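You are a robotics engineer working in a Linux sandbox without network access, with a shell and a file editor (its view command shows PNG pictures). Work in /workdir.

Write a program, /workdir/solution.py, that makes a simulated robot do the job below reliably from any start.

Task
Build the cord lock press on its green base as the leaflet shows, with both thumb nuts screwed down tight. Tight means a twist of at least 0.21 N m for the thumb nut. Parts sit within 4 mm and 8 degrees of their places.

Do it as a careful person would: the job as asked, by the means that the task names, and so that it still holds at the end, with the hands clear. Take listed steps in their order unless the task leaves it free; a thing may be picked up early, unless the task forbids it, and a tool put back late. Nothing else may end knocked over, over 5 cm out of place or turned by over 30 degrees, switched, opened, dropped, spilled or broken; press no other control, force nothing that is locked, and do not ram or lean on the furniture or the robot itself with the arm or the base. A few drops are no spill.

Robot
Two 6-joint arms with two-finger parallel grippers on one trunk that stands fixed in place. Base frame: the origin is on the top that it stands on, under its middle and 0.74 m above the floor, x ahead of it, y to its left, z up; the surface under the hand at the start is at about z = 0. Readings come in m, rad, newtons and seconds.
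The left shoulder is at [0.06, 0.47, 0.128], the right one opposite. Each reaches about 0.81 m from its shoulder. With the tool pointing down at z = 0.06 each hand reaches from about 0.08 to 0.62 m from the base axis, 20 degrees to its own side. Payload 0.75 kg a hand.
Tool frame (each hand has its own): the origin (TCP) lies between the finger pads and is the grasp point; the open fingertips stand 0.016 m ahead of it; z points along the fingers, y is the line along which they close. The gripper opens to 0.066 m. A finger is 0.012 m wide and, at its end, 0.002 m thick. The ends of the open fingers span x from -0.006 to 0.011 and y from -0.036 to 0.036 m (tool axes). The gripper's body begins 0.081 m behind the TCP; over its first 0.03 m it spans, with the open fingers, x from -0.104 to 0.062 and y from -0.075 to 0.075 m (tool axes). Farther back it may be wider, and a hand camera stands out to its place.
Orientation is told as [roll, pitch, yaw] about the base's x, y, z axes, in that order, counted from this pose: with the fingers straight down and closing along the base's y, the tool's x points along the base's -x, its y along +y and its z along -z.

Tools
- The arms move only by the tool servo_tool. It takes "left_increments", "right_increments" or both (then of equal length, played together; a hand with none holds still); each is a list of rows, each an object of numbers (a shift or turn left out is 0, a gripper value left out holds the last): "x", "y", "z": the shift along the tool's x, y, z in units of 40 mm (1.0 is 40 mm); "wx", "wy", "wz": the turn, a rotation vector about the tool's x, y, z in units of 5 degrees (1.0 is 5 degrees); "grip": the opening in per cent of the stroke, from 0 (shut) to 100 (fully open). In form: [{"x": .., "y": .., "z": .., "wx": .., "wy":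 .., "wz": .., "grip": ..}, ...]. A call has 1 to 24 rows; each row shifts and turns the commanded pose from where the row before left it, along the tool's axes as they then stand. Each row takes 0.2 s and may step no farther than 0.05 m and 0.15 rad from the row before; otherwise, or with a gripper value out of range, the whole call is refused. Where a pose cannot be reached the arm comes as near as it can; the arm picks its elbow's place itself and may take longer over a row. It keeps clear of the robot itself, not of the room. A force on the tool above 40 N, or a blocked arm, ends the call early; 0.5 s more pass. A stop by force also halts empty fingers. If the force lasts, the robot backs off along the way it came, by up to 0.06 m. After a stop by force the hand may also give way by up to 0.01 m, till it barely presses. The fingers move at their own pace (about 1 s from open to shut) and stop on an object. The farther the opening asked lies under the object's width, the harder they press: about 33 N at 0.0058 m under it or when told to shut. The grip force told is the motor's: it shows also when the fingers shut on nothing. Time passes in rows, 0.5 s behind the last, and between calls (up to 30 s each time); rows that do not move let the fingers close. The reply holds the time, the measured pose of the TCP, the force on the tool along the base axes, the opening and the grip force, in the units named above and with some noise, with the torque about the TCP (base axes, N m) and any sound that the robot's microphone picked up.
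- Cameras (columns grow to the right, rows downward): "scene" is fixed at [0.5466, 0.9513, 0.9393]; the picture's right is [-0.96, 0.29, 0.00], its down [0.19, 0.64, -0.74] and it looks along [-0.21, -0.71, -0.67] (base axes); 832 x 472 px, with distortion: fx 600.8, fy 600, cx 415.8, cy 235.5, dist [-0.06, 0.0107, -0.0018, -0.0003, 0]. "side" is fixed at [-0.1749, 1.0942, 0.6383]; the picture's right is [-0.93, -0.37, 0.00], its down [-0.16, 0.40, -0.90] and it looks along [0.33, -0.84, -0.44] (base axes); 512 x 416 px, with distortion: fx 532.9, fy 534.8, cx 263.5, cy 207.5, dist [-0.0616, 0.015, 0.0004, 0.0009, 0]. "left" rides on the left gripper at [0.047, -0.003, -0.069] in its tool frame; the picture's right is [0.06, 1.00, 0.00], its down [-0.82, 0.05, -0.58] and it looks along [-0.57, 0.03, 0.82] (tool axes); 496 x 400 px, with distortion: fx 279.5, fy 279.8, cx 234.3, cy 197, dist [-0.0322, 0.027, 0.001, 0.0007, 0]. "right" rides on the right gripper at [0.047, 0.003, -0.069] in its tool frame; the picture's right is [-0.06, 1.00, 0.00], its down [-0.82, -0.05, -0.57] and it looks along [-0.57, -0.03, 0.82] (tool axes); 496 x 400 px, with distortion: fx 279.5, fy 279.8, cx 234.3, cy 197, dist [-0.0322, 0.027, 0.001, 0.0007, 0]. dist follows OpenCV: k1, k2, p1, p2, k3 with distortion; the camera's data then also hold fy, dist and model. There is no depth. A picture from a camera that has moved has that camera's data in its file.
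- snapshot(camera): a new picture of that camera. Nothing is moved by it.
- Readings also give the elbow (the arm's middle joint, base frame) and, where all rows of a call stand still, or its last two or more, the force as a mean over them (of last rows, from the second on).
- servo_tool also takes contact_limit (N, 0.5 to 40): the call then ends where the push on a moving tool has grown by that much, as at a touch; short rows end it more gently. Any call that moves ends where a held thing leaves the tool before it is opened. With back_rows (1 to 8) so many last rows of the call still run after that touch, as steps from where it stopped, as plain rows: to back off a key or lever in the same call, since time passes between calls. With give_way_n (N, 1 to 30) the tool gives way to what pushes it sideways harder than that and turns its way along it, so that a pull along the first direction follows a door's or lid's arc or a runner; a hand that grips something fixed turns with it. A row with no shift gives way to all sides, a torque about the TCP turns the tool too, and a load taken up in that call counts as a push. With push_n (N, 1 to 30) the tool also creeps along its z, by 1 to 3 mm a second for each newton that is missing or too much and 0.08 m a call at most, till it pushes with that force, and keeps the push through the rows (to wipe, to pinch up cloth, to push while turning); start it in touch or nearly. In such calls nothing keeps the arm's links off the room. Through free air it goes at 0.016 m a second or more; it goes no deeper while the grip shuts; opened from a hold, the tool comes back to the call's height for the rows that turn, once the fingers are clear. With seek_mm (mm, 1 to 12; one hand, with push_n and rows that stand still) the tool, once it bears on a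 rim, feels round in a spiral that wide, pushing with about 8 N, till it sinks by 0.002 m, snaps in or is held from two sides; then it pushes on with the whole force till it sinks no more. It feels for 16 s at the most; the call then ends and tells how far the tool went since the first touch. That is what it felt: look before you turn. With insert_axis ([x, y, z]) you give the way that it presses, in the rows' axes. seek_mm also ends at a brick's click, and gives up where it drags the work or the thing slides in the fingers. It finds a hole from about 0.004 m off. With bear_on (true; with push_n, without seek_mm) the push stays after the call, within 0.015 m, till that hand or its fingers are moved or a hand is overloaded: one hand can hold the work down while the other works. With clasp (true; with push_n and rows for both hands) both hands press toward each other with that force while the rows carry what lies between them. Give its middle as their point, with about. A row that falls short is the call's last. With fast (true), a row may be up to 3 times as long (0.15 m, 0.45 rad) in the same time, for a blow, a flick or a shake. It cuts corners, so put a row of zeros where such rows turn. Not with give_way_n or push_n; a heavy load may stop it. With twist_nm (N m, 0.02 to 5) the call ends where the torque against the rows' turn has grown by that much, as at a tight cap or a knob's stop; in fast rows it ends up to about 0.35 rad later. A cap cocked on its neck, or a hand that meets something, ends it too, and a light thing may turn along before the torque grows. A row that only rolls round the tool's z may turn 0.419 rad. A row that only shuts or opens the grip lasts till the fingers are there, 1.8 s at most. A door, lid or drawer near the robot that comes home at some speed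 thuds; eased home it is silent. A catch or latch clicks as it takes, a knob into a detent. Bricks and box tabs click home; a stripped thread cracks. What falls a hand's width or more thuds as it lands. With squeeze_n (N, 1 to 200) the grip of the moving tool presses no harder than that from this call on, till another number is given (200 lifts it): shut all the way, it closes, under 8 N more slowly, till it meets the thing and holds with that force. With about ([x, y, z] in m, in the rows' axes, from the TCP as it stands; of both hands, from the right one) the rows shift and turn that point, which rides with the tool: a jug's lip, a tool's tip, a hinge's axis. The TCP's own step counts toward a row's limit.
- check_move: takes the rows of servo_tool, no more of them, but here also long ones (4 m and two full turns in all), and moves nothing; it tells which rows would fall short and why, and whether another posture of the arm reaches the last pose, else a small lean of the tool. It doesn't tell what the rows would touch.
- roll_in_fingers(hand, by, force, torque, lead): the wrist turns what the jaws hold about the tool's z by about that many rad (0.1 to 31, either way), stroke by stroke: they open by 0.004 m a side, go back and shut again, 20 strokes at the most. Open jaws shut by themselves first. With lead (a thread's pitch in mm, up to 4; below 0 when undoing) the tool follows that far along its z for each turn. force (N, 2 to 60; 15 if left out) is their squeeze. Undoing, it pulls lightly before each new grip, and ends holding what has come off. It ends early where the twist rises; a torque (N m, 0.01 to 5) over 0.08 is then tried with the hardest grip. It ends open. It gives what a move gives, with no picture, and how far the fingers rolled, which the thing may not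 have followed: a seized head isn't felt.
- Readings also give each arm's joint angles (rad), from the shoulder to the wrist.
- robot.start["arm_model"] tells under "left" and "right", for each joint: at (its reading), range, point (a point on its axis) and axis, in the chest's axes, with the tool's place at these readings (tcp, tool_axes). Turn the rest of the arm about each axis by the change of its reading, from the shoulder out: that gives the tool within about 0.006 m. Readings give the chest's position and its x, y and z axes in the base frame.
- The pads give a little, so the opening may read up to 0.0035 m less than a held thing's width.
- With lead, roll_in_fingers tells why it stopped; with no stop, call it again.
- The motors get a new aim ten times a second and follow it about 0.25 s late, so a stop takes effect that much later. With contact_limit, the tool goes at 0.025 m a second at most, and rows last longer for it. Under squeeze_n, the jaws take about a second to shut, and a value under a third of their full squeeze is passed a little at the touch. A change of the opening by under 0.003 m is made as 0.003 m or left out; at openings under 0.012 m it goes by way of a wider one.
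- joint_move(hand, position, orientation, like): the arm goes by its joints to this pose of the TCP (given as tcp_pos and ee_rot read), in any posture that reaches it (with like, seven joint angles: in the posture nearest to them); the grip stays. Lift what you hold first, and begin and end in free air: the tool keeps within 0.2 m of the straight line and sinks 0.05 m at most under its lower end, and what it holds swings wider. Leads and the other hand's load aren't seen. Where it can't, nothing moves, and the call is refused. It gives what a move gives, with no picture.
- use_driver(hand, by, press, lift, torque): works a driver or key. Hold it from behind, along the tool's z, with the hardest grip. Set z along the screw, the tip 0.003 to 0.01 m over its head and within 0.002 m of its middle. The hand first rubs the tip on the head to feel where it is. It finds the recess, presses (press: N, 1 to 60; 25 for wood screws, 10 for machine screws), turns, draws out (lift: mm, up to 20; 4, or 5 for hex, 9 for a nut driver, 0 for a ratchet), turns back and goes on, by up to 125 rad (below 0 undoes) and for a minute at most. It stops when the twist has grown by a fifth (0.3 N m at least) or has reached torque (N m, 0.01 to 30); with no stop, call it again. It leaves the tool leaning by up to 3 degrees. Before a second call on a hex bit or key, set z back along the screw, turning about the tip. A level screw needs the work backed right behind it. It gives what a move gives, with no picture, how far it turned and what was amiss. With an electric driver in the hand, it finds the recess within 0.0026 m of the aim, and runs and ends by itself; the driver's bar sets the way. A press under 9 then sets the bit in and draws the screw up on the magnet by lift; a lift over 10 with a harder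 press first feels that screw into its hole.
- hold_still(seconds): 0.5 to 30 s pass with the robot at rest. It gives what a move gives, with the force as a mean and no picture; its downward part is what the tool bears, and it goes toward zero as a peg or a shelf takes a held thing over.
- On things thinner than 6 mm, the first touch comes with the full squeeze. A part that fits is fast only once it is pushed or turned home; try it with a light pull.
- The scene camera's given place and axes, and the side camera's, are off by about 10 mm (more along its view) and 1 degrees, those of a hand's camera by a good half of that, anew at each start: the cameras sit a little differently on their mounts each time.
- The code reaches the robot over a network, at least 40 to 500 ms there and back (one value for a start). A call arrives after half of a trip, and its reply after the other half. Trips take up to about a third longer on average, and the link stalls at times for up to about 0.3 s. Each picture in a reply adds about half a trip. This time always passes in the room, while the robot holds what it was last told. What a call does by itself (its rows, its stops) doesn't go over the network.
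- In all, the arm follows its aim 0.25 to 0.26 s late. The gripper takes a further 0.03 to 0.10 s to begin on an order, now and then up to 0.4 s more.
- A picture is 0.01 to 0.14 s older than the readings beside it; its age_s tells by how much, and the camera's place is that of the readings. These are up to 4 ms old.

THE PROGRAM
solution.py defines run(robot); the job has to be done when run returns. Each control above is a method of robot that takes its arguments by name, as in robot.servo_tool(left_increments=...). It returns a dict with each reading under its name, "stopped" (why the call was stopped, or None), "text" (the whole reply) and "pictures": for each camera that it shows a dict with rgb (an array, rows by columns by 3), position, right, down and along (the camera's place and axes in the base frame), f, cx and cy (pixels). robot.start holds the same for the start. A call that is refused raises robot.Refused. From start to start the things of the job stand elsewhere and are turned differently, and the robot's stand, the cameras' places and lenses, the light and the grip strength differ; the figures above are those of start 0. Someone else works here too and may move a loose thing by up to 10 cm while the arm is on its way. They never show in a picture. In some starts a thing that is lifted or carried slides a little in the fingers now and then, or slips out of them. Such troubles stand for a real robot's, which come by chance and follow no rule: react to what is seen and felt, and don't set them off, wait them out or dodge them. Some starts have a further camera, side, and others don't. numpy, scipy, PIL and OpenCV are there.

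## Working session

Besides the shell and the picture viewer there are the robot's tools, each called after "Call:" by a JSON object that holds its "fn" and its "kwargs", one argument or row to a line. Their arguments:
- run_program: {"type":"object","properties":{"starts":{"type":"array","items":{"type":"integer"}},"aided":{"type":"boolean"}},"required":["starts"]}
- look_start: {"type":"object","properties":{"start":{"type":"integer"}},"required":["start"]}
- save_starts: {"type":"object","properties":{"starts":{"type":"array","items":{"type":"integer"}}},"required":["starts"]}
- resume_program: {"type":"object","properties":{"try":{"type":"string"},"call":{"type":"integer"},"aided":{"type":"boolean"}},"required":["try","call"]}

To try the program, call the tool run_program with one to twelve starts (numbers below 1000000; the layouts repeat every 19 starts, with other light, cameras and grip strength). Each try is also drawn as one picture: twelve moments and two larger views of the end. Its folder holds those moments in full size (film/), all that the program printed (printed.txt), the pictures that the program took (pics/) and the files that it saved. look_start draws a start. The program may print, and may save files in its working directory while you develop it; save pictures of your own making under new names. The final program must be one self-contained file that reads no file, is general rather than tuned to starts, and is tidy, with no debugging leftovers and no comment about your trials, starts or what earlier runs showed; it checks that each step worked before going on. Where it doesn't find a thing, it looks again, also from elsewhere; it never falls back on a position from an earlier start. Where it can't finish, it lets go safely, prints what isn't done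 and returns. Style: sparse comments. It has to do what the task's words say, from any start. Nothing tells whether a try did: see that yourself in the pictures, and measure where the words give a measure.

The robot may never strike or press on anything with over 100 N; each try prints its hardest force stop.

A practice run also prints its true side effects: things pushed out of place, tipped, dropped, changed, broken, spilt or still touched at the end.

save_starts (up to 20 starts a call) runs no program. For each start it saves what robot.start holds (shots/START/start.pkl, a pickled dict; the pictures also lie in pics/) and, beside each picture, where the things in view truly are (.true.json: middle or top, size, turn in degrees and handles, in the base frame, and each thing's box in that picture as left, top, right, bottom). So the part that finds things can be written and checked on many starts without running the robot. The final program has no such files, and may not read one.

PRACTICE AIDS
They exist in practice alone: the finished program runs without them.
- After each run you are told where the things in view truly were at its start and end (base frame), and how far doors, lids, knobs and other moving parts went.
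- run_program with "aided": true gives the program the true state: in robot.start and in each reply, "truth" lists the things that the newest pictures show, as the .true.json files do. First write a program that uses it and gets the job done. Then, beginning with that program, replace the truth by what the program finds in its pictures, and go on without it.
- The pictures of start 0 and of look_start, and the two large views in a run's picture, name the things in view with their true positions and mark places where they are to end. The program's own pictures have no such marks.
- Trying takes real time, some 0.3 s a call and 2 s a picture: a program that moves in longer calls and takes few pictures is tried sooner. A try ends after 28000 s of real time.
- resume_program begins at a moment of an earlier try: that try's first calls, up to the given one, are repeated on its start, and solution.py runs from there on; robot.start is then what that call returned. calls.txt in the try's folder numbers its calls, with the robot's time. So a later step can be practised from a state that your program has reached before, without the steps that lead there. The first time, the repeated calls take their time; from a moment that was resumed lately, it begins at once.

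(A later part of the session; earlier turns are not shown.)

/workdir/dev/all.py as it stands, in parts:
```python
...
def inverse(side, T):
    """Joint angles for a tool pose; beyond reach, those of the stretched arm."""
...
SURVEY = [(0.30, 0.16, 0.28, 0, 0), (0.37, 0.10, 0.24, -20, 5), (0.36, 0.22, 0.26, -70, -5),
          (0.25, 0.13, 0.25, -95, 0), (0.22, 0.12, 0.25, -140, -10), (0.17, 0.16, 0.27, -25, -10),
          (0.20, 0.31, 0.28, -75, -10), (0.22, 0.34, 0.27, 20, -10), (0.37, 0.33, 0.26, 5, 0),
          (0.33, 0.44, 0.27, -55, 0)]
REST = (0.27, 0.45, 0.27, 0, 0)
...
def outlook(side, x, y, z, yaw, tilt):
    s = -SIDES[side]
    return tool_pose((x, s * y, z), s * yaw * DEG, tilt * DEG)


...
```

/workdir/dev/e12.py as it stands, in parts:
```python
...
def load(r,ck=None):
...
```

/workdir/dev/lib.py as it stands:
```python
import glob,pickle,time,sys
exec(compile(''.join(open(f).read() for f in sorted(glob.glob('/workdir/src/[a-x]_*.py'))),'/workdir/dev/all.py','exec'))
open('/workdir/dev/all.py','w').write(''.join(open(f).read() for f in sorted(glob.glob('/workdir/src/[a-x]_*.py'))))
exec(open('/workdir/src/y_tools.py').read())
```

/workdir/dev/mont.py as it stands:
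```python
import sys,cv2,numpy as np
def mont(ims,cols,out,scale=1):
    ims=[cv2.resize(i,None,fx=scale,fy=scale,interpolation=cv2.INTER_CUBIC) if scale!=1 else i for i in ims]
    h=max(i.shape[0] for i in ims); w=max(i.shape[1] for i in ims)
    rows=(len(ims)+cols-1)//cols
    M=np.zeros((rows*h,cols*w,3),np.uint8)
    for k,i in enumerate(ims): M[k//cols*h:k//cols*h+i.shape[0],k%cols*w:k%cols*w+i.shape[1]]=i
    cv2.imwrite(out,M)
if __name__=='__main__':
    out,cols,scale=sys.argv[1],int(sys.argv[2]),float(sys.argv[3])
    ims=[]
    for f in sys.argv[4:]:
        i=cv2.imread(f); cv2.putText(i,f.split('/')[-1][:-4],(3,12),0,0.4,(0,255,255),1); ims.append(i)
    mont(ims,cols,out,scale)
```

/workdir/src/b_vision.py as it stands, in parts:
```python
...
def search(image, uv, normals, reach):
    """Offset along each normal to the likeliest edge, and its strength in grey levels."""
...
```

```bash
cd /workdir/dev; cat > nuts.py <<'E'
import sys,re
for r in sys.argv[1:]:
    print('==',r); out=''; tw=[]
    for l in open(f'/workdir/runs/{r}/log.txt'):
        w=l.split()
        if len(w)<2: continue
        if w[1]=='twist': tw.append(f'{float(w[2])*100:.0f}'); op=w[3]; continue
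        if tw: out+=f' tw[{" ".join(tw)}|{float(op)*1e3:.1f}]'; tw=[]
        if w[1]=='stroke': out+=f' s{float(w[2]):.1f}/{float(w[3])*100:.0f}/f{float(w[4])*100:.0f}'
        if w[1]=='stop': out+=' LEFT' if 'left the tool' in l else ' stop'
        if w[1]=='route' and out.strip(): print(out[-330:]); out=''
        if w[1]=='TROUBLE' and 'nut' in l: out+=' TROUBLE'
        if w[1]=='look' and w[2].startswith('nut') and 'hand' not in l:
            m=re.search(r'\] T\[(.*?)\] (\S+)',l); z=re.search(r'([\d.]+) *\] T',l)
            if m and float(m[1].split(',')[2])>.1: out+=f' {w[0] if not out else ""}z{float(z[1]):.1f}@{float(m[2]):.0f}'
E
python nuts.py 020_start20 020_start25 017_start12; grep -h "gripped" ../runs/020_start*/log.txt | awk '{print $4}' | sort -n | sed -n '1p;$p'; for r in ../runs/020* ../runs/017*; do echo $r $(grep -h gripped $r/log.txt | tail -n 1); done
```

```text
== 020_start20
 [799]z129.2@46 s4.8/10/f3 z128.4@133 s4.8/8/f5 z127.3@-138 s4.8/11/f11 z125.8@-47 s4.8/11/f8 z125.1@38 s4.8/9/f4 z124.2@128 s4.8/8/f7 z122.9@-148
 [954]z128.7@112 s4.8/4/f5 z127.7@-162 s4.8/10/f7 z126.7@-76 s4.8/8/f6 z125.6@12 s4.8/12/f5 z124.6@96 s4.8/8/f6 z123.7@-178 s4.8/9/f4 z122.4@-91
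 [1004]z123.6@-148 z123.2@-148 s4.8/11/f-4 z121.7@-61 s4.8/41/f9 z120.9@60 stop s1.0/-12/f9 z121.1@58 tw[45|26.7]
 [1045]z122.1@-91 z121.8@-91 s4.8/24/f4 z121.1@-3 stop s1.7/-30/f3 z121.1@-92 tw[34 36 35 37 31 31 35 20 21 19 9|26.4] stop s1.1/-22/f4 z121.0@-126 tw[31 29 28 25 19 13 10 19 23 33 34|26.0] LEFT s2.5/-3/f9 z120.5@-156 TROUBLE
 [1153]z121.7@52 z121.3@52 tw[47|26.4]
 [1170]z122.0@-156 z121.7@-156 stop s0.4/-26/f6 z121.5@-156 tw[31 27 23 11 14 15 18 29 38 46|26.4]
 [1209]z121.3@52 z121.2@52 tw[48|26.4]
 [1226]z121.3@-156 z121.5@-156 tw[25 24 20 16 9 16 19 30 44|26.0]
== 020_start25
 [843]z129.2@87 s4.8/11/f9 z128.5@169 s4.8/10/f10 z127.4@-104 s4.8/8/f8 z126.3@-15 s4.8/10/f1 z124.9@70 s4.8/9/f4 z124.1@165 s4.8/10/f8 z123.2@-109
 [959]z129.0@128 s4.8/8/f5 z127.7@-146 s4.8/7/f4 z126.9@-51 s4.8/12/f5 z125.8@34 s4.8/8/f3 z124.7@123 s4.8/9/f3 z123.9@-153 s4.8/8/f7 z123.0@-54
 [1011]z122.9@-54 z122.9@-54 s4.8/6/f7 z121.8@30 s4.8/14/f5 z121.0@128 stop s2.2/-17/f8 z120.8@27 tw[22 17 13 0 10 24 32 42|25.8]
 [1061]z123.6@-109 z123.2@-109 s4.8/32/f10 z122.3@-14 stop s1.3/-21/f5 z122.2@-62 tw[43|25.8]
 [1097]z120.7@26 z120.9@26 tw[24 0 9 10 20 24 30 30 30 18 20|25.2] LEFT s1.5/-2/f7 z120.6@21 TROUBLE
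 [1172]z121.3@21 z120.9@21 stop s0.1/-22/f8 z121.0@21 tw[32 18 42|26.4]
 [1202]z121.8@-69 z121.8@-69 tw[17 31 39 43|25.8]
 [1224]z120.7@21 z120.8@21 tw[31 27 24 18 14 12 7 21 31 43|25.8]
 [1251]z121.9@-72 z121.7@-72 tw[11 11 29 41 40 41 44 41 45|25.8]
== 017_start12
 [592]z128.8@75 s4.8/7/f9 z128.1@170 s4.8/13/f9 z126.6@-105 s4.8/10/f7 z125.6@-17 s4.8/12/f3 z124.5@67
 [666]z128.9@-63 s4.8/5/f6 z128.1@27 s4.8/10/f4 z127.0@112 s4.8/8/f8 z126.2@-161 s4.8/10/f3 z125.2@-77 s4.8/9/f1 z124.0@9
 [715]z124.9@67 z124.8@67 s4.8/11/f3 z123.8@153 s4.8/8/f5 z122.6@-116 s4.8/12/f6 z121.6@-32 stop s3.7/-14/f6 z120.9@130 tw[46|26.3]
 [776]z123.8@9 z123.1@9 s4.8/20/f4 z122.0@100 s4.8/46/f7 z121.3@-147 stop s0.3/-30/f12 z121.6@-146 tw[28 23 8 12 22 29 40 46|25.9]
 [823]z121.1@130 z120.8@130 tw[50|26.6]
 [843]z121.6@-148 z121.5@-148 tw[31 29 23 21 13 13 31 43|25.9]
22.4
33.5
../runs/020_start19 [899] gripped 0.0266 25.8
../runs/020_start20 [926] gripped 0.027 23.1
../runs/020_start22 [863] gripped 0.0268 33.3
../runs/020_start23 [1133] gripped 0.0288 31.7
../runs/020_start24 [859] gripped 0.0259 28.1
../runs/020_start25 [935] gripped 0.0258 27.7
../runs/017_start10 [581] gripped 0.027 20.1
../runs/017_start11 [574] gripped 0.0265 33.4
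../runs/017_start12 [642] gripped 0.027 33.1
../runs/017_start13 [649] gripped 0.0269 33.2
../runs/017_start14 [464] gripped 0.0165 32.9
../runs/017_start15 [492] gripped 0.0168 20.4
```

```bash
cat /tmp/bash_jobs.1000/60f029d2d14d/stdout | cut -c1-190; cd /workdir/dev; python - <<'E'
import pickle,numpy as np
d=pickle.load(open('../runs/020_start20/rec.pkl','rb'))
for n in list(range(1068,1107)):
    nm,kw,r=d['log'][n-1]
    if nm=='snapshot':
        print(n,'SNAP',[(t['name'][:9],t['centre'],t['yaw']) for t in r.get('truth',[]) if t['name'] in('press base',)]); continue
    rows=kw.get('left_increments',[{}])
    print(n,len(rows),rows[0].get('grip'),r['left_tcp_pos'],r['left_joint angles'][6],'F',r['left_contact_force'],r['left_ft_torque'][2],r['left_width'],r['left_finger_force'],(r['stopped'] or '')[:30])
E
```

```text
016_start0 q=[0.87 0.85] n=17 err mean [-1.06  0.42] rms 0.9 rate 0.92 min 0.65 clutter 1498 [] [(([470.  ,  -1.07,  58.69]), (58.0))] 59s
016_start1 q=[0.89 0.89] n=17 err mean [-2.07  2.65] rms 2.4 rate 0.93 min 0.81 clutter 1348 [] [(([ 513.28, -133.21,   57.51]), (58.0))] 59s
016_start3 q=[0.89 0.9 ] n=17 err mean [-5.59 -2.22] rms 2.1 rate 0.92 min 0.84 clutter 1614 [] [(([ 485.5 , -241.1 ,   45.46]), (55.0))] 65s
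016_start5 q=[0.85 0.9 ] n=17 err mean [ 3.02 -0.9 ] rms 0.6 rate 0.90 min 0.61 clutter 1580 [] [(([ 555.35, -155.63,   57.79]), (60.0))] 62s
016_start6 q=[0.88 0.88] n=17 err mean [-0.36  0.56] rms 0.9 rate 0.92 min 0.86 clutter 1441 [] [(([536.94, -85.96,  59.04]), (61.0))] 63s
016_start7 q=[0.85 0.89] n=17 err mean [-1.96  0.17] rms 1.3 rate 0.93 min 0.84 clutter 1472 [] [(([ 554.97, -203.55,   53.33]), (57.0))] 63s
017_start10 q=[0.87 0.89] n=17 err mean [-3.81  7.39] rms 2.0 rate 0.93 min 0.84 clutter 1623 [] [(([ 555.96, -166.22,   50.15]), (55.0))] 63s
017_start11 q=[0.85 0.91] n=17 err mean [-0.09 -3.99] rms 2.1 rate 0.92 min 0.84 clutter 1566 [] [(([ 554.32, -227.86,   56.37]), (59.0))] 62s
017_start12 q=[0.86 0.86] n=17 err mean [-6.09 -1.14] rms 0.7 rate 0.92 min 0.79 clutter 1549 [] [(([541.88, -77.83,  59.25]), (60.0))] 65s
017_start13 q=[0.88 0.88] n=17 err mean [-3.55 -0.28] rms 2.0 rate 0.93 min 0.79 clutter 1700 [] [(([ 535.2 , -239.81,   59.64]), (56.0))] 71s
017_start14 q=[0.82 0.87] n=17 err mean [-1.4  -2.42] rms 2.6 rate 0.90 min 0.80 clutter 1782 [] [(([ 508.84, -229.15,   50.84]), (56.0))] 60s
017_start15 q=[0.9  0.87] n=17 err mean [3.89 1.47] rms 1.1 rate 0.92 min 0.72 clutter 1432 [] [(([563.56, -77.8 ,  54.84]), (58.0))] 64s
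018_start16 q=[0.86 0.86] n=17 err mean [-1.15  0.9 ] rms 1.0 rate 0.91 min 0.83 clutter 1333 [] [(([500.26, -60.34,  57.44]), (59.0))] 64s
018_start17 q=[0.87 0.92] n=17 err mean [-2.02 -0.14] rms 0.7 rate 0.96 min 0.90 clutter 1748 [] [(([ 502.14, -128.16,   54.97]), (58.0))] 58s
018_start18 q=[0.87 0.89] n=17 err mean [-1.32  1.74] rms 0.7 rate 0.92 min 0.82 clutter 1471 [] [(([ 495.82, -258.46,   51.09]), (57.0))] 56s
018_start21 q=[0.88 0.88] n=17 err mean [-3.9   0.15] rms 0.5 rate 0.93 min 0.86 clutter 1583 [] [(([ 548.51, -186.52,   52.82]), (57.0))] 57s
020_start19 q=[0.9  0.87] n=17 err mean [-0.95 -0.07] rms 0.8 rate 0.94 min 0.83 clutter 1425 [] [(([470.35,  -1.88,  59.15]), (58.0))] 63s
020_start20 q=[0.87 0.88] n=17 err mean [-2.77  2.49] rms 2.3 rate 0.91 min 0.80 clutter 1415 [] [(([ 521.16, -132.11,   54.26]), (57.0))] 71s
020_start22 q=[0.88 0.89] n=17 err mean [-5.19 -1.37] rms 1.9 rate 0.93 min 0.82 clutter 1800 [] [(([ 471.69, -241.44,   58.1 ]), (58.0))] 62s
020_start23 q=[0.86 0.86] n=17 err mean [ 0.09 -1.18] rms 1.0 rate 0.91 min 0.84 clutter 1451 [] [(([ 539.01, -155.19,   59.16]), (59.0))] 62s
020_start24 q=[0.92 0.89] n=17 err mean [ 2.59 -1.28] rms 0.5 rate 0.93 min 0.87 clutter 1577 [] [(([ 560.39, -154.85,   54.6 ]), (58.0))] 65s
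020_start25 q=[0.87 0.88] n=17 err mean [-1.07  1.49] rms 1.2 rate 0.90 min 0.64 clutter 1307 [] [(([ 547.24, -101.27,   53.52]), (58.0))] 63s
1068 5 None [0.3405, 0.0352, 0.1406] 2.41 F [2.4, -3.6, 0.7] -0.04 0.041 0.1 
1069 SNAP [('press bas', [0.332, -0.028, 0.067], -98.0)]
1070 1 None [0.3373, 0.0373, 0.1404] 2.393 F [3.1, -3.4, 0.2] 0.1 0.041 0.0 
1071 1 0.0 [0.3377, 0.0373, 0.1404] 2.393 F [1.8, -2.1, -0.1] 0.09 0.0267 23.6 
1072 1 None [0.3377, 0.0373, 0.1404] 2.36 F [1.8, -2.5, -0.6] 0.34 0.0269 22.8 
1073 1 None [0.3378, 0.0374, 0.1404] 2.311 F [0.3, -1.4, 0.1] 0.36 0.0269 22.9 
1074 1 None [0.3378, 0.0374, 0.1404] 2.262 F [1.4, -2.1, -0.4] 0.35 0.0269 22.6 
1075 1 None [0.3378, 0.0378, 0.1402] 2.211 F [1.4, -1.4, -0.3] 0.37 0.0269 23.2 
1076 1 None [0.3379, 0.0379, 0.1402] 2.157 F [1.7, -1.0, 0.4] 0.31 0.027 22.8 
1077 1 None [0.338, 0.0379, 0.1402] 2.11 F [1.9, -1.1, -0.2] 0.31 0.027 23.7 
1078 1 None [0.3382, 0.038, 0.1403] 2.056 F [2.1, -1.2, -0.5] 0.35 0.027 22.8 
1079 1 None [0.3383, 0.0381, 0.1403] 2.005 F [1.9, -3.3, 0.3] 0.2 0.027 22.7 
1080 1 None [0.3385, 0.038, 0.1404] 1.958 F [2.5, -0.7, -0.1] 0.21 0.0269 23.0 
1081 1 None [0.3387, 0.0382, 0.1404] 1.908 F [2.5, -1.2, -0.4] 0.19 0.0267 23.2 
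1082 1 None [0.3388, 0.0381, 0.1404] 1.855 F [2.2, -2.1, -0.1] 0.09 0.0264 23.0 
1083 24 None [0.3387, 0.0371, 0.1404] 1.325 F [-0.8, 1.3, -0.5] -0.22 0.0258 23.5 stopped in row 6 (left hand): 
1084 1 62.42424242424242 [0.3387, 0.0371, 0.1404] 1.332 F [-0.7, 2.0, -0.7] -0.03 0.041 0.0 
1085 3 None [0.339, 0.0371, 0.1404] 2.398 F [0.7, -2.3, 1.1] -0.09 0.041 0.0 
1086 SNAP [('press bas', [0.332, -0.028, 0.067], -98.0)]
1087 1 None [0.3378, 0.0378, 0.1404] 2.409 F [5.6, -6.7, 0.8] -0.08 0.041 0.0 
1088 1 None [0.3378, 0.0357, 0.1424] 2.402 F [5.5, -6.3, 0.1] 0.09 0.041 0.0 
1089 1 None [0.3359, 0.0382, 0.1425] 2.396 F [2.7, -3.3, -1.1] 0.03 0.041 0.0 
1090 1 None [0.3372, 0.0364, 0.1427] 2.398 F [4.9, -5.4, 0.4] -0.07 0.041 0.2 
1091 1 0.0 [0.3372, 0.0359, 0.1428] 2.402 F [5.1, -5.9, -0.9] -0.02 0.0269 22.9 
1092 1 None [0.3373, 0.0357, 0.1428] 2.368 F [2.9, -6.1, -0.6] 0.31 0.027 23.1 
1093 1 None [0.337, 0.0365, 0.1428] 2.314 F [-1.9, 3.4, -3.2] 0.29 0.027 23.4 
1094 1 None [0.3369, 0.036, 0.1429] 2.267 F [2.8, -6.5, -0.3] 0.28 0.027 23.3 
1095 1 None [0.3369, 0.0361, 0.1429] 2.215 F [3.7, -6.6, 0.0] 0.25 0.027 22.8 
1096 1 None [0.3369, 0.036, 0.143] 2.164 F [3.0, -5.4, -0.5] 0.19 0.0269 22.8 
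1097 1 None [0.3367, 0.0363, 0.143] 2.11 F [-2.7, 3.9, -2.2] 0.13 0.0265 22.4 
1098 1 None [0.3365, 0.0357, 0.1432] 2.061 F [2.1, -1.6, 0.0] 0.1 0.0262 22.6 
1099 1 None [0.3366, 0.0361, 0.1432] 2.014 F [-2.4, 4.2, -2.2] 0.19 0.026 22.9 
1100 1 None [0.3365, 0.0356, 0.1433] 1.965 F [3.8, -7.3, 1.6] 0.23 0.0258 23.2 
1101 1 None [0.3366, 0.036, 0.1433] 1.918 F [-2.0, 1.6, -0.8] 0.33 0.0258 22.8 
1102 1 None [0.3366, 0.0358, 0.1434] 1.871 F [4.2, -5.4, -0.4] 0.34 0.026 23.0 
1103 24 None [0.3464, 0.0496, 0.1443] -0.134 F [-1.0, 1.7, -1.5] -0.03 0.0 13.7 stopped in row 21 (left hand):
1104 1 62.42424242424242 [0.3464, 0.0497, 0.1444] -0.131 F [-0.8, 1.6, -1.1] 0.06 0.0415 0.1 
1105 7 None [0.3243, 0.0286, 0.1454] 2.384 F [-1.6, -11.4, 1.3] -0.42 0.0417 0.1 
1106 SNAP [('press bas', [0.344, -0.027, 0.067], -103.0)]
```

```bash
cd /workdir/dev; python mont.py v.png 3 0.8 ../runs/020_start19/ov/0640.jpg ../runs/020_start24/ov/0683.jpg ../runs/020_start25/ov/0201.jpg; f() { grep -v "  at \|trim" ../runs/$1/log.txt | awk -v a=$2 -v b=$3 '{n=substr($1,2)+0} n>=a && n<=b' | cut -c1-${4:-200}; }; f 020_start22 515 527; f 020_start25 195 201; f 020_start19 670 678; python - <<'E'
import pickle,numpy as np
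for r,side,ns in (('020_start19','right',(674,676,678)),('020_start22','left',(525,526,527))):
  d=pickle.load(open(f'../runs/{r}/rec.pkl','rb'))
  for n in ns:
    nm,kw,r=d['log'][n-1]
    if nm=='snapshot': continue
    print(n,len(kw.get(side+'_increments',[])),r[side+'_tcp_pos'],r[side+'_ee_rot'],r[side+'_joint angles'],r[side+'_elbow'],'F',r[side+'_contact_force'],(r['stopped'] or '')[:30])
E
```

```text
[524] look plate=True hand [ 8.91  0.11 19.25] axis [-26.     0.57 -51.05] missing: []
[527] TROUBLE the left arm stopped in row 9 (left hand): the force on the tool passed its limit at 40 N (the readings are from after the stop); the commanded pose is now the measured one
[198] gripped 0.0246 28.2
[201] look nest=True hand [ 2.34  0.41 25.34] axis [ -8.41  -0.22 -56.68] missing: []
[201] place 0.0 0.0384 -0.2618 0
[201] TROUBLE the nest sits badly in the fingers
[671] route right 1 0.0
[673] route right 1 0.0
[675] route right 1 0.0
[677] route right 1 0.0
[678] TROUBLE the right arm stopped in row 9 (right hand): the arm was blocked (upper arm on something outside); the commanded pose is now the measured one
[678] route right 1 0.0
674 9 [0.2028, -0.1395, 0.253] [-0.025, 0.171, 2.246] [1.25, 0.049, 0.0, 1.438, -0.161, 1.726, -1.018] [0.0831, -0.3999, 0.4249] F [-2.4, -6.0, -3.7] 
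676 18 [0.1536, -0.1772, 0.2706] [0.007, 0.147, 0.253] [1.183, -0.115, 0.0, 1.567, 0.124, 1.77, 0.949] [0.069, -0.447, 0.4331] F [2.0, 5.1, 2.9] 
678 9 [0.185, -0.3178, 0.2704] [-0.006, 0.208, 1.145] [0.934, -0.396, 0.0, 1.84, -0.052, 1.899, -0.225] [0.024, -0.5191, 0.4278] F [0.0, 2.3, -0.6] stopped in row 9 (right hand):
525 3 [0.3339, -0.0737, 0.1201] [0.052, -0.373, -1.545] [1.065, 0.702, 0.0, 0.911, 0.133, 1.175, -0.501] [0.176, 0.2611, 0.319] F [6.5, -9.9, 10.3] 
526 6 [0.3333, -0.0733, 0.1197] [0.037, -0.379, -1.546] [1.059, 0.702, 0.0, 0.913, 0.152, 1.176, -0.513] [0.1769, 0.261, 0.3188] F [8.7, -17.4, -7.2] 
527 9 [0.3318, -0.0719, 0.1201] [0.019, -0.379, -1.539] [1.054, 0.698, 0.0, 0.918, 0.168, 1.183, -0.518] [0.1781, 0.2632, 0.3189] F [0.3, -0.5, 1.5] stopped in row 9 (left hand): 
```

View /workdir/dev/v.png

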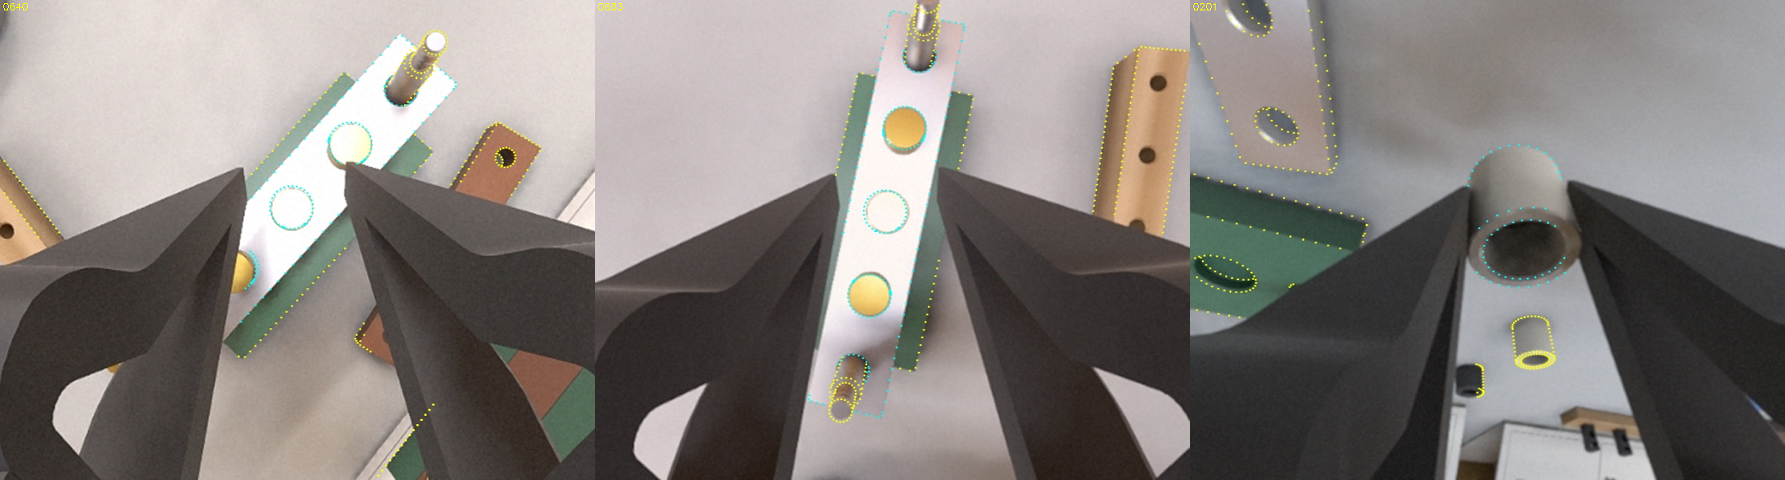

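```bash
cd /workdir/dev; f() { cat ../runs/$1/log.txt | awk -v a=$2 -v b=$3 '{n=substr($1,2)+0} n>=a && n<=b' | cut -c1-${4:-200}; }; f 020_start22 480 527 170; ls ../runs/020_start22/ov | awk '$1>"0490" && $1<"0530"'; python mont.py v.png 3 0.8 $(ls ../runs/020_start22/ov/* | awk -F/ '$5>"0490" && $5<"0530"') ../runs/020_start19/film/$(ls ../runs/020_start19/film | head -n 1)
```

```text
[480] look spring=True [ 332.34 -147.42   40.99] T[0.337, -0.145, 0.065] -158.0 0 base=True [329.73 -75.89   0.11] -87.3 T[0.334, -0.073, 0.067] -86.0 0 missing: []
[480] SEATED spring [ 0.43  0.81 -1.11 -6.82  2.59  0.  ]
[480] CHECKPOINT t=782 real=1300 mem=261
[480] pick left plate [0.09 0.03] 0 20 0.034
[480] route right 1 0.0
[481] route left 1 0.0
[483] look plate=True [92.06 26.61  0.17] -86.3 T[0.096, 0.026, 0.006] 94.0 0 missing: []
[485]   trim n=0 [0.96 0.24 7.22]
[488] look plate=True [92.27 27.24  0.22] -86.3 T[0.096, 0.026, 0.006] 94.0 0 missing: []
[490]   trim n=2 [0.28 1.03 5.64]
[491] gripped 0.0338 32.7
[494] look plate=True hand [ 5.21  0.16 19.74] axis [-19.     0.28 -54.05] missing: []
[494] place 0.0 1.0296 0.0 0
[494] route left 3 0.0065
[496] look base=True [329.92 -75.73   0.09] -87.0 T[0.334, -0.073, 0.067] -86.0 0 missing: ['spring']
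[496] route left 3 0.0
[498] look base=True [330.1  -75.53   0.1 ] -87.1 T[0.334, -0.073, 0.067] -86.0 0 missing: []
[498] route left 3 0.0
[501]   trim n=0 [ 0.52 -1.17  2.95]
[502] look plate=True hand [ 7.17  0.1  23.98] axis [-20.43   0.59 -53.53] missing: []
[510]   trim n=8 [0.54 0.13 5.57]
[512]   at [-0.57 -0.01 -1.6 ] F [3.2, -6.6, 1.0] lag [ 8.31 -1.95 -4.32  2.26  5.19  9.08]
[513]   at [-1.34  0.09  2.27] F [2.3, -3.0, 0.5] lag [-1.25 -1.45 -1.58  8.72 -0.72 -3.59]
[515]   at [0.82 1.2  0.08] F [-1.3, 2.3, 4.2] lag [ 11.2    3.3   11.61   2.11 -21.74  -4.83]
[519]   at [0.62 1.06 2.77] F [-6.8, 17.5, 10.6] lag [ 17.12  25.89   3.89  10.06 -27.76  -5.48]
[523]   at [ 0.39 -1.9   8.27] F [1.2, 1.7, 21.3] lag [ 9.   47.38 23.3   2.58  5.32 -9.  ]
[524] look plate=True hand [ 8.91  0.11 19.25] axis [-26.     0.57 -51.05] missing: []
[527] TROUBLE the left arm stopped in row 9 (left hand): the force on the tool passed its limit at 40 N (the readings are from after the stop); the commanded pose is now 
0494.jpg
0496.jpg
0498.jpg
0502.jpg
0524.jpg
```

View /workdir/dev/v.png

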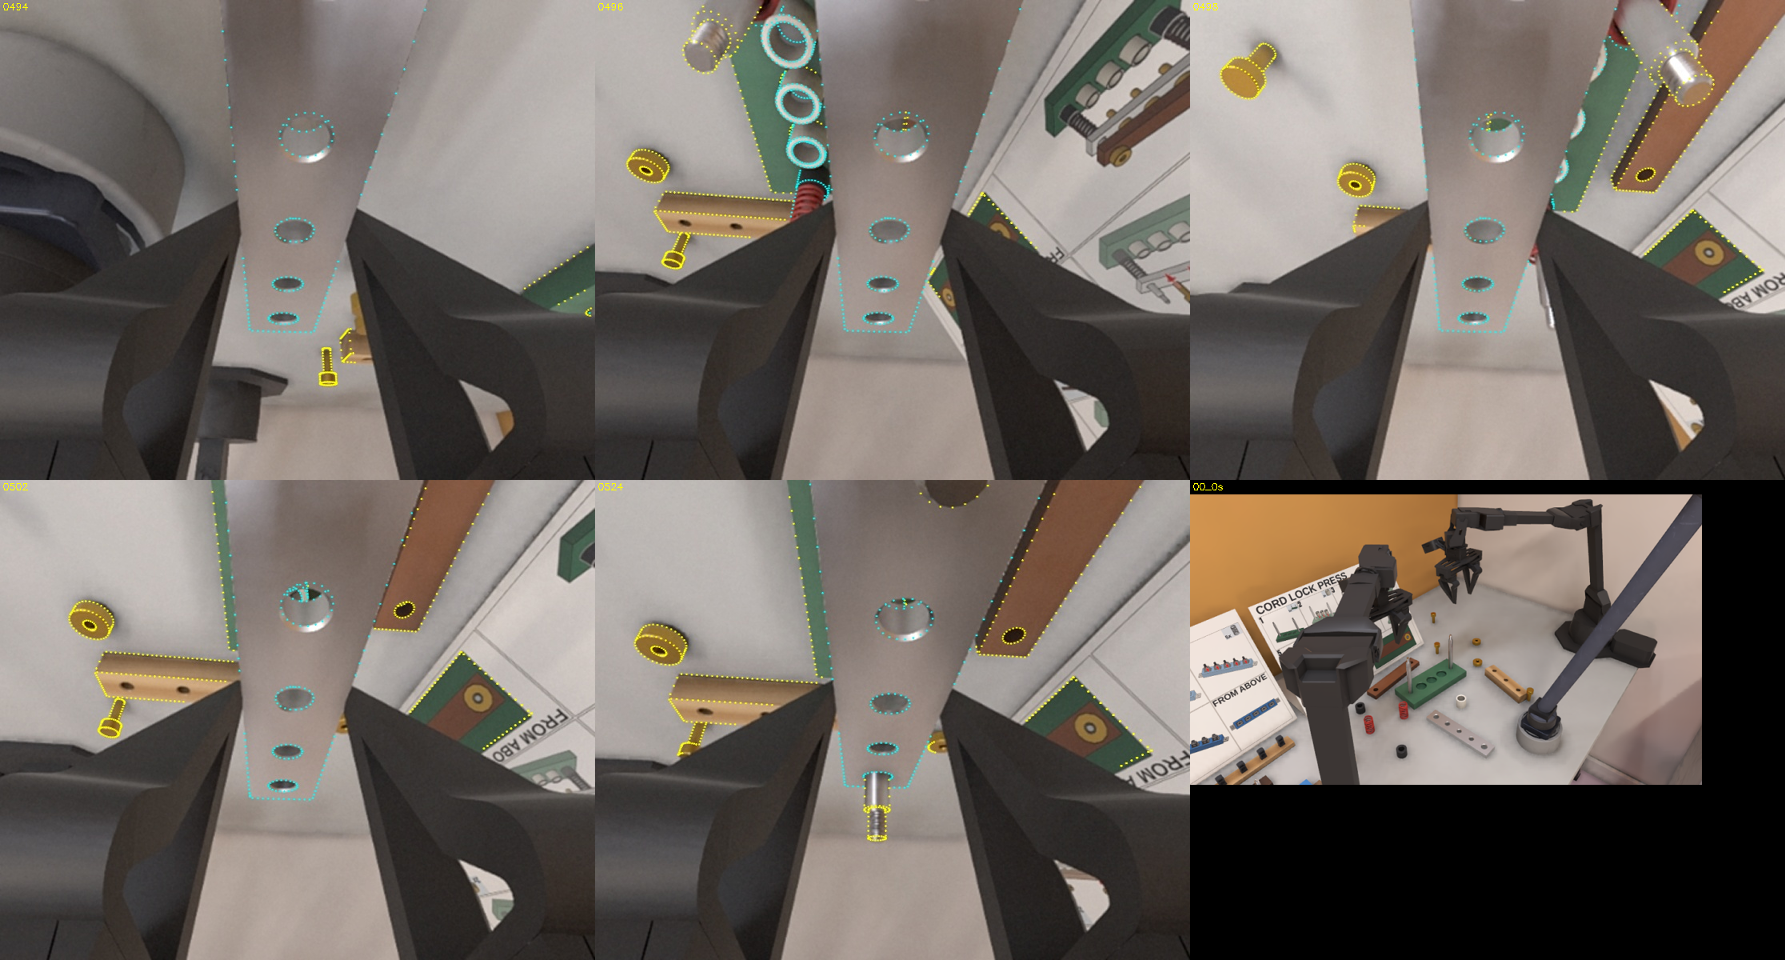

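```bash
cd /workdir/dev; python - <<'E'
from lib import *
for p in SURVEY+[REST]: print(p,inverse('right',outlook('right',*p)))
E
ls ../runs/020_start19/film | head -20; python mont.py v.png 2 1.0 ../start0/pics/000_scene.png ../start0/pics/000_side.png $(ls ../runs/020_start19/film/* | sed -n '5p;6p')
```

```text
(0.3, 0.16, 0.28, 0, 0) [0.91 0.13 1.23 0.   1.78 0.91]
(0.37, 0.1, 0.24, -20, 5) [ 0.89  0.41  0.96 -0.05  1.69  0.54]
(0.36, 0.22, 0.26, -70, -5) [ 0.72  0.17  1.25 -0.04  1.8  -0.51]
(0.25, 0.13, 0.25, -95, 0) [ 1.06  0.11  1.37  0.    1.67 -0.6 ]
(0.22, 0.12, 0.25, -140, -10) [ 1.23  0.13  1.35 -0.17  1.73 -1.24]
(0.17, 0.16, 0.27, -25, -10) [ 1.16 -0.01  1.45  0.12  1.83  0.75]
(0.2, 0.31, 0.28, -75, -10) [ 0.91 -0.37  1.78 -0.07  1.89 -0.41]
(0.22, 0.34, 0.27, 20, -10) [ 0.55 -0.43  1.86  0.14  1.82  0.93]
(0.37, 0.33, 0.26, 5, 0) [ 0.42 -0.06  1.53  0.    1.67  0.51]
(0.33, 0.44, 0.27, -55, 0) [ 0.11 -0.28  1.73  0.    1.69 -0.85]
(0.27, 0.45, 0.27, 0, 0) [ 0.09 -0.48  1.89  0.    1.73  0.09]
00_0s.png
01_51s.png
02_114s.png
03_188s.png
04_337s.png
05_466s.png
06_715s.png
07_928s.png
08_1141s.png
09_1420s.png
10_1658s.png
11_1991s.png
```

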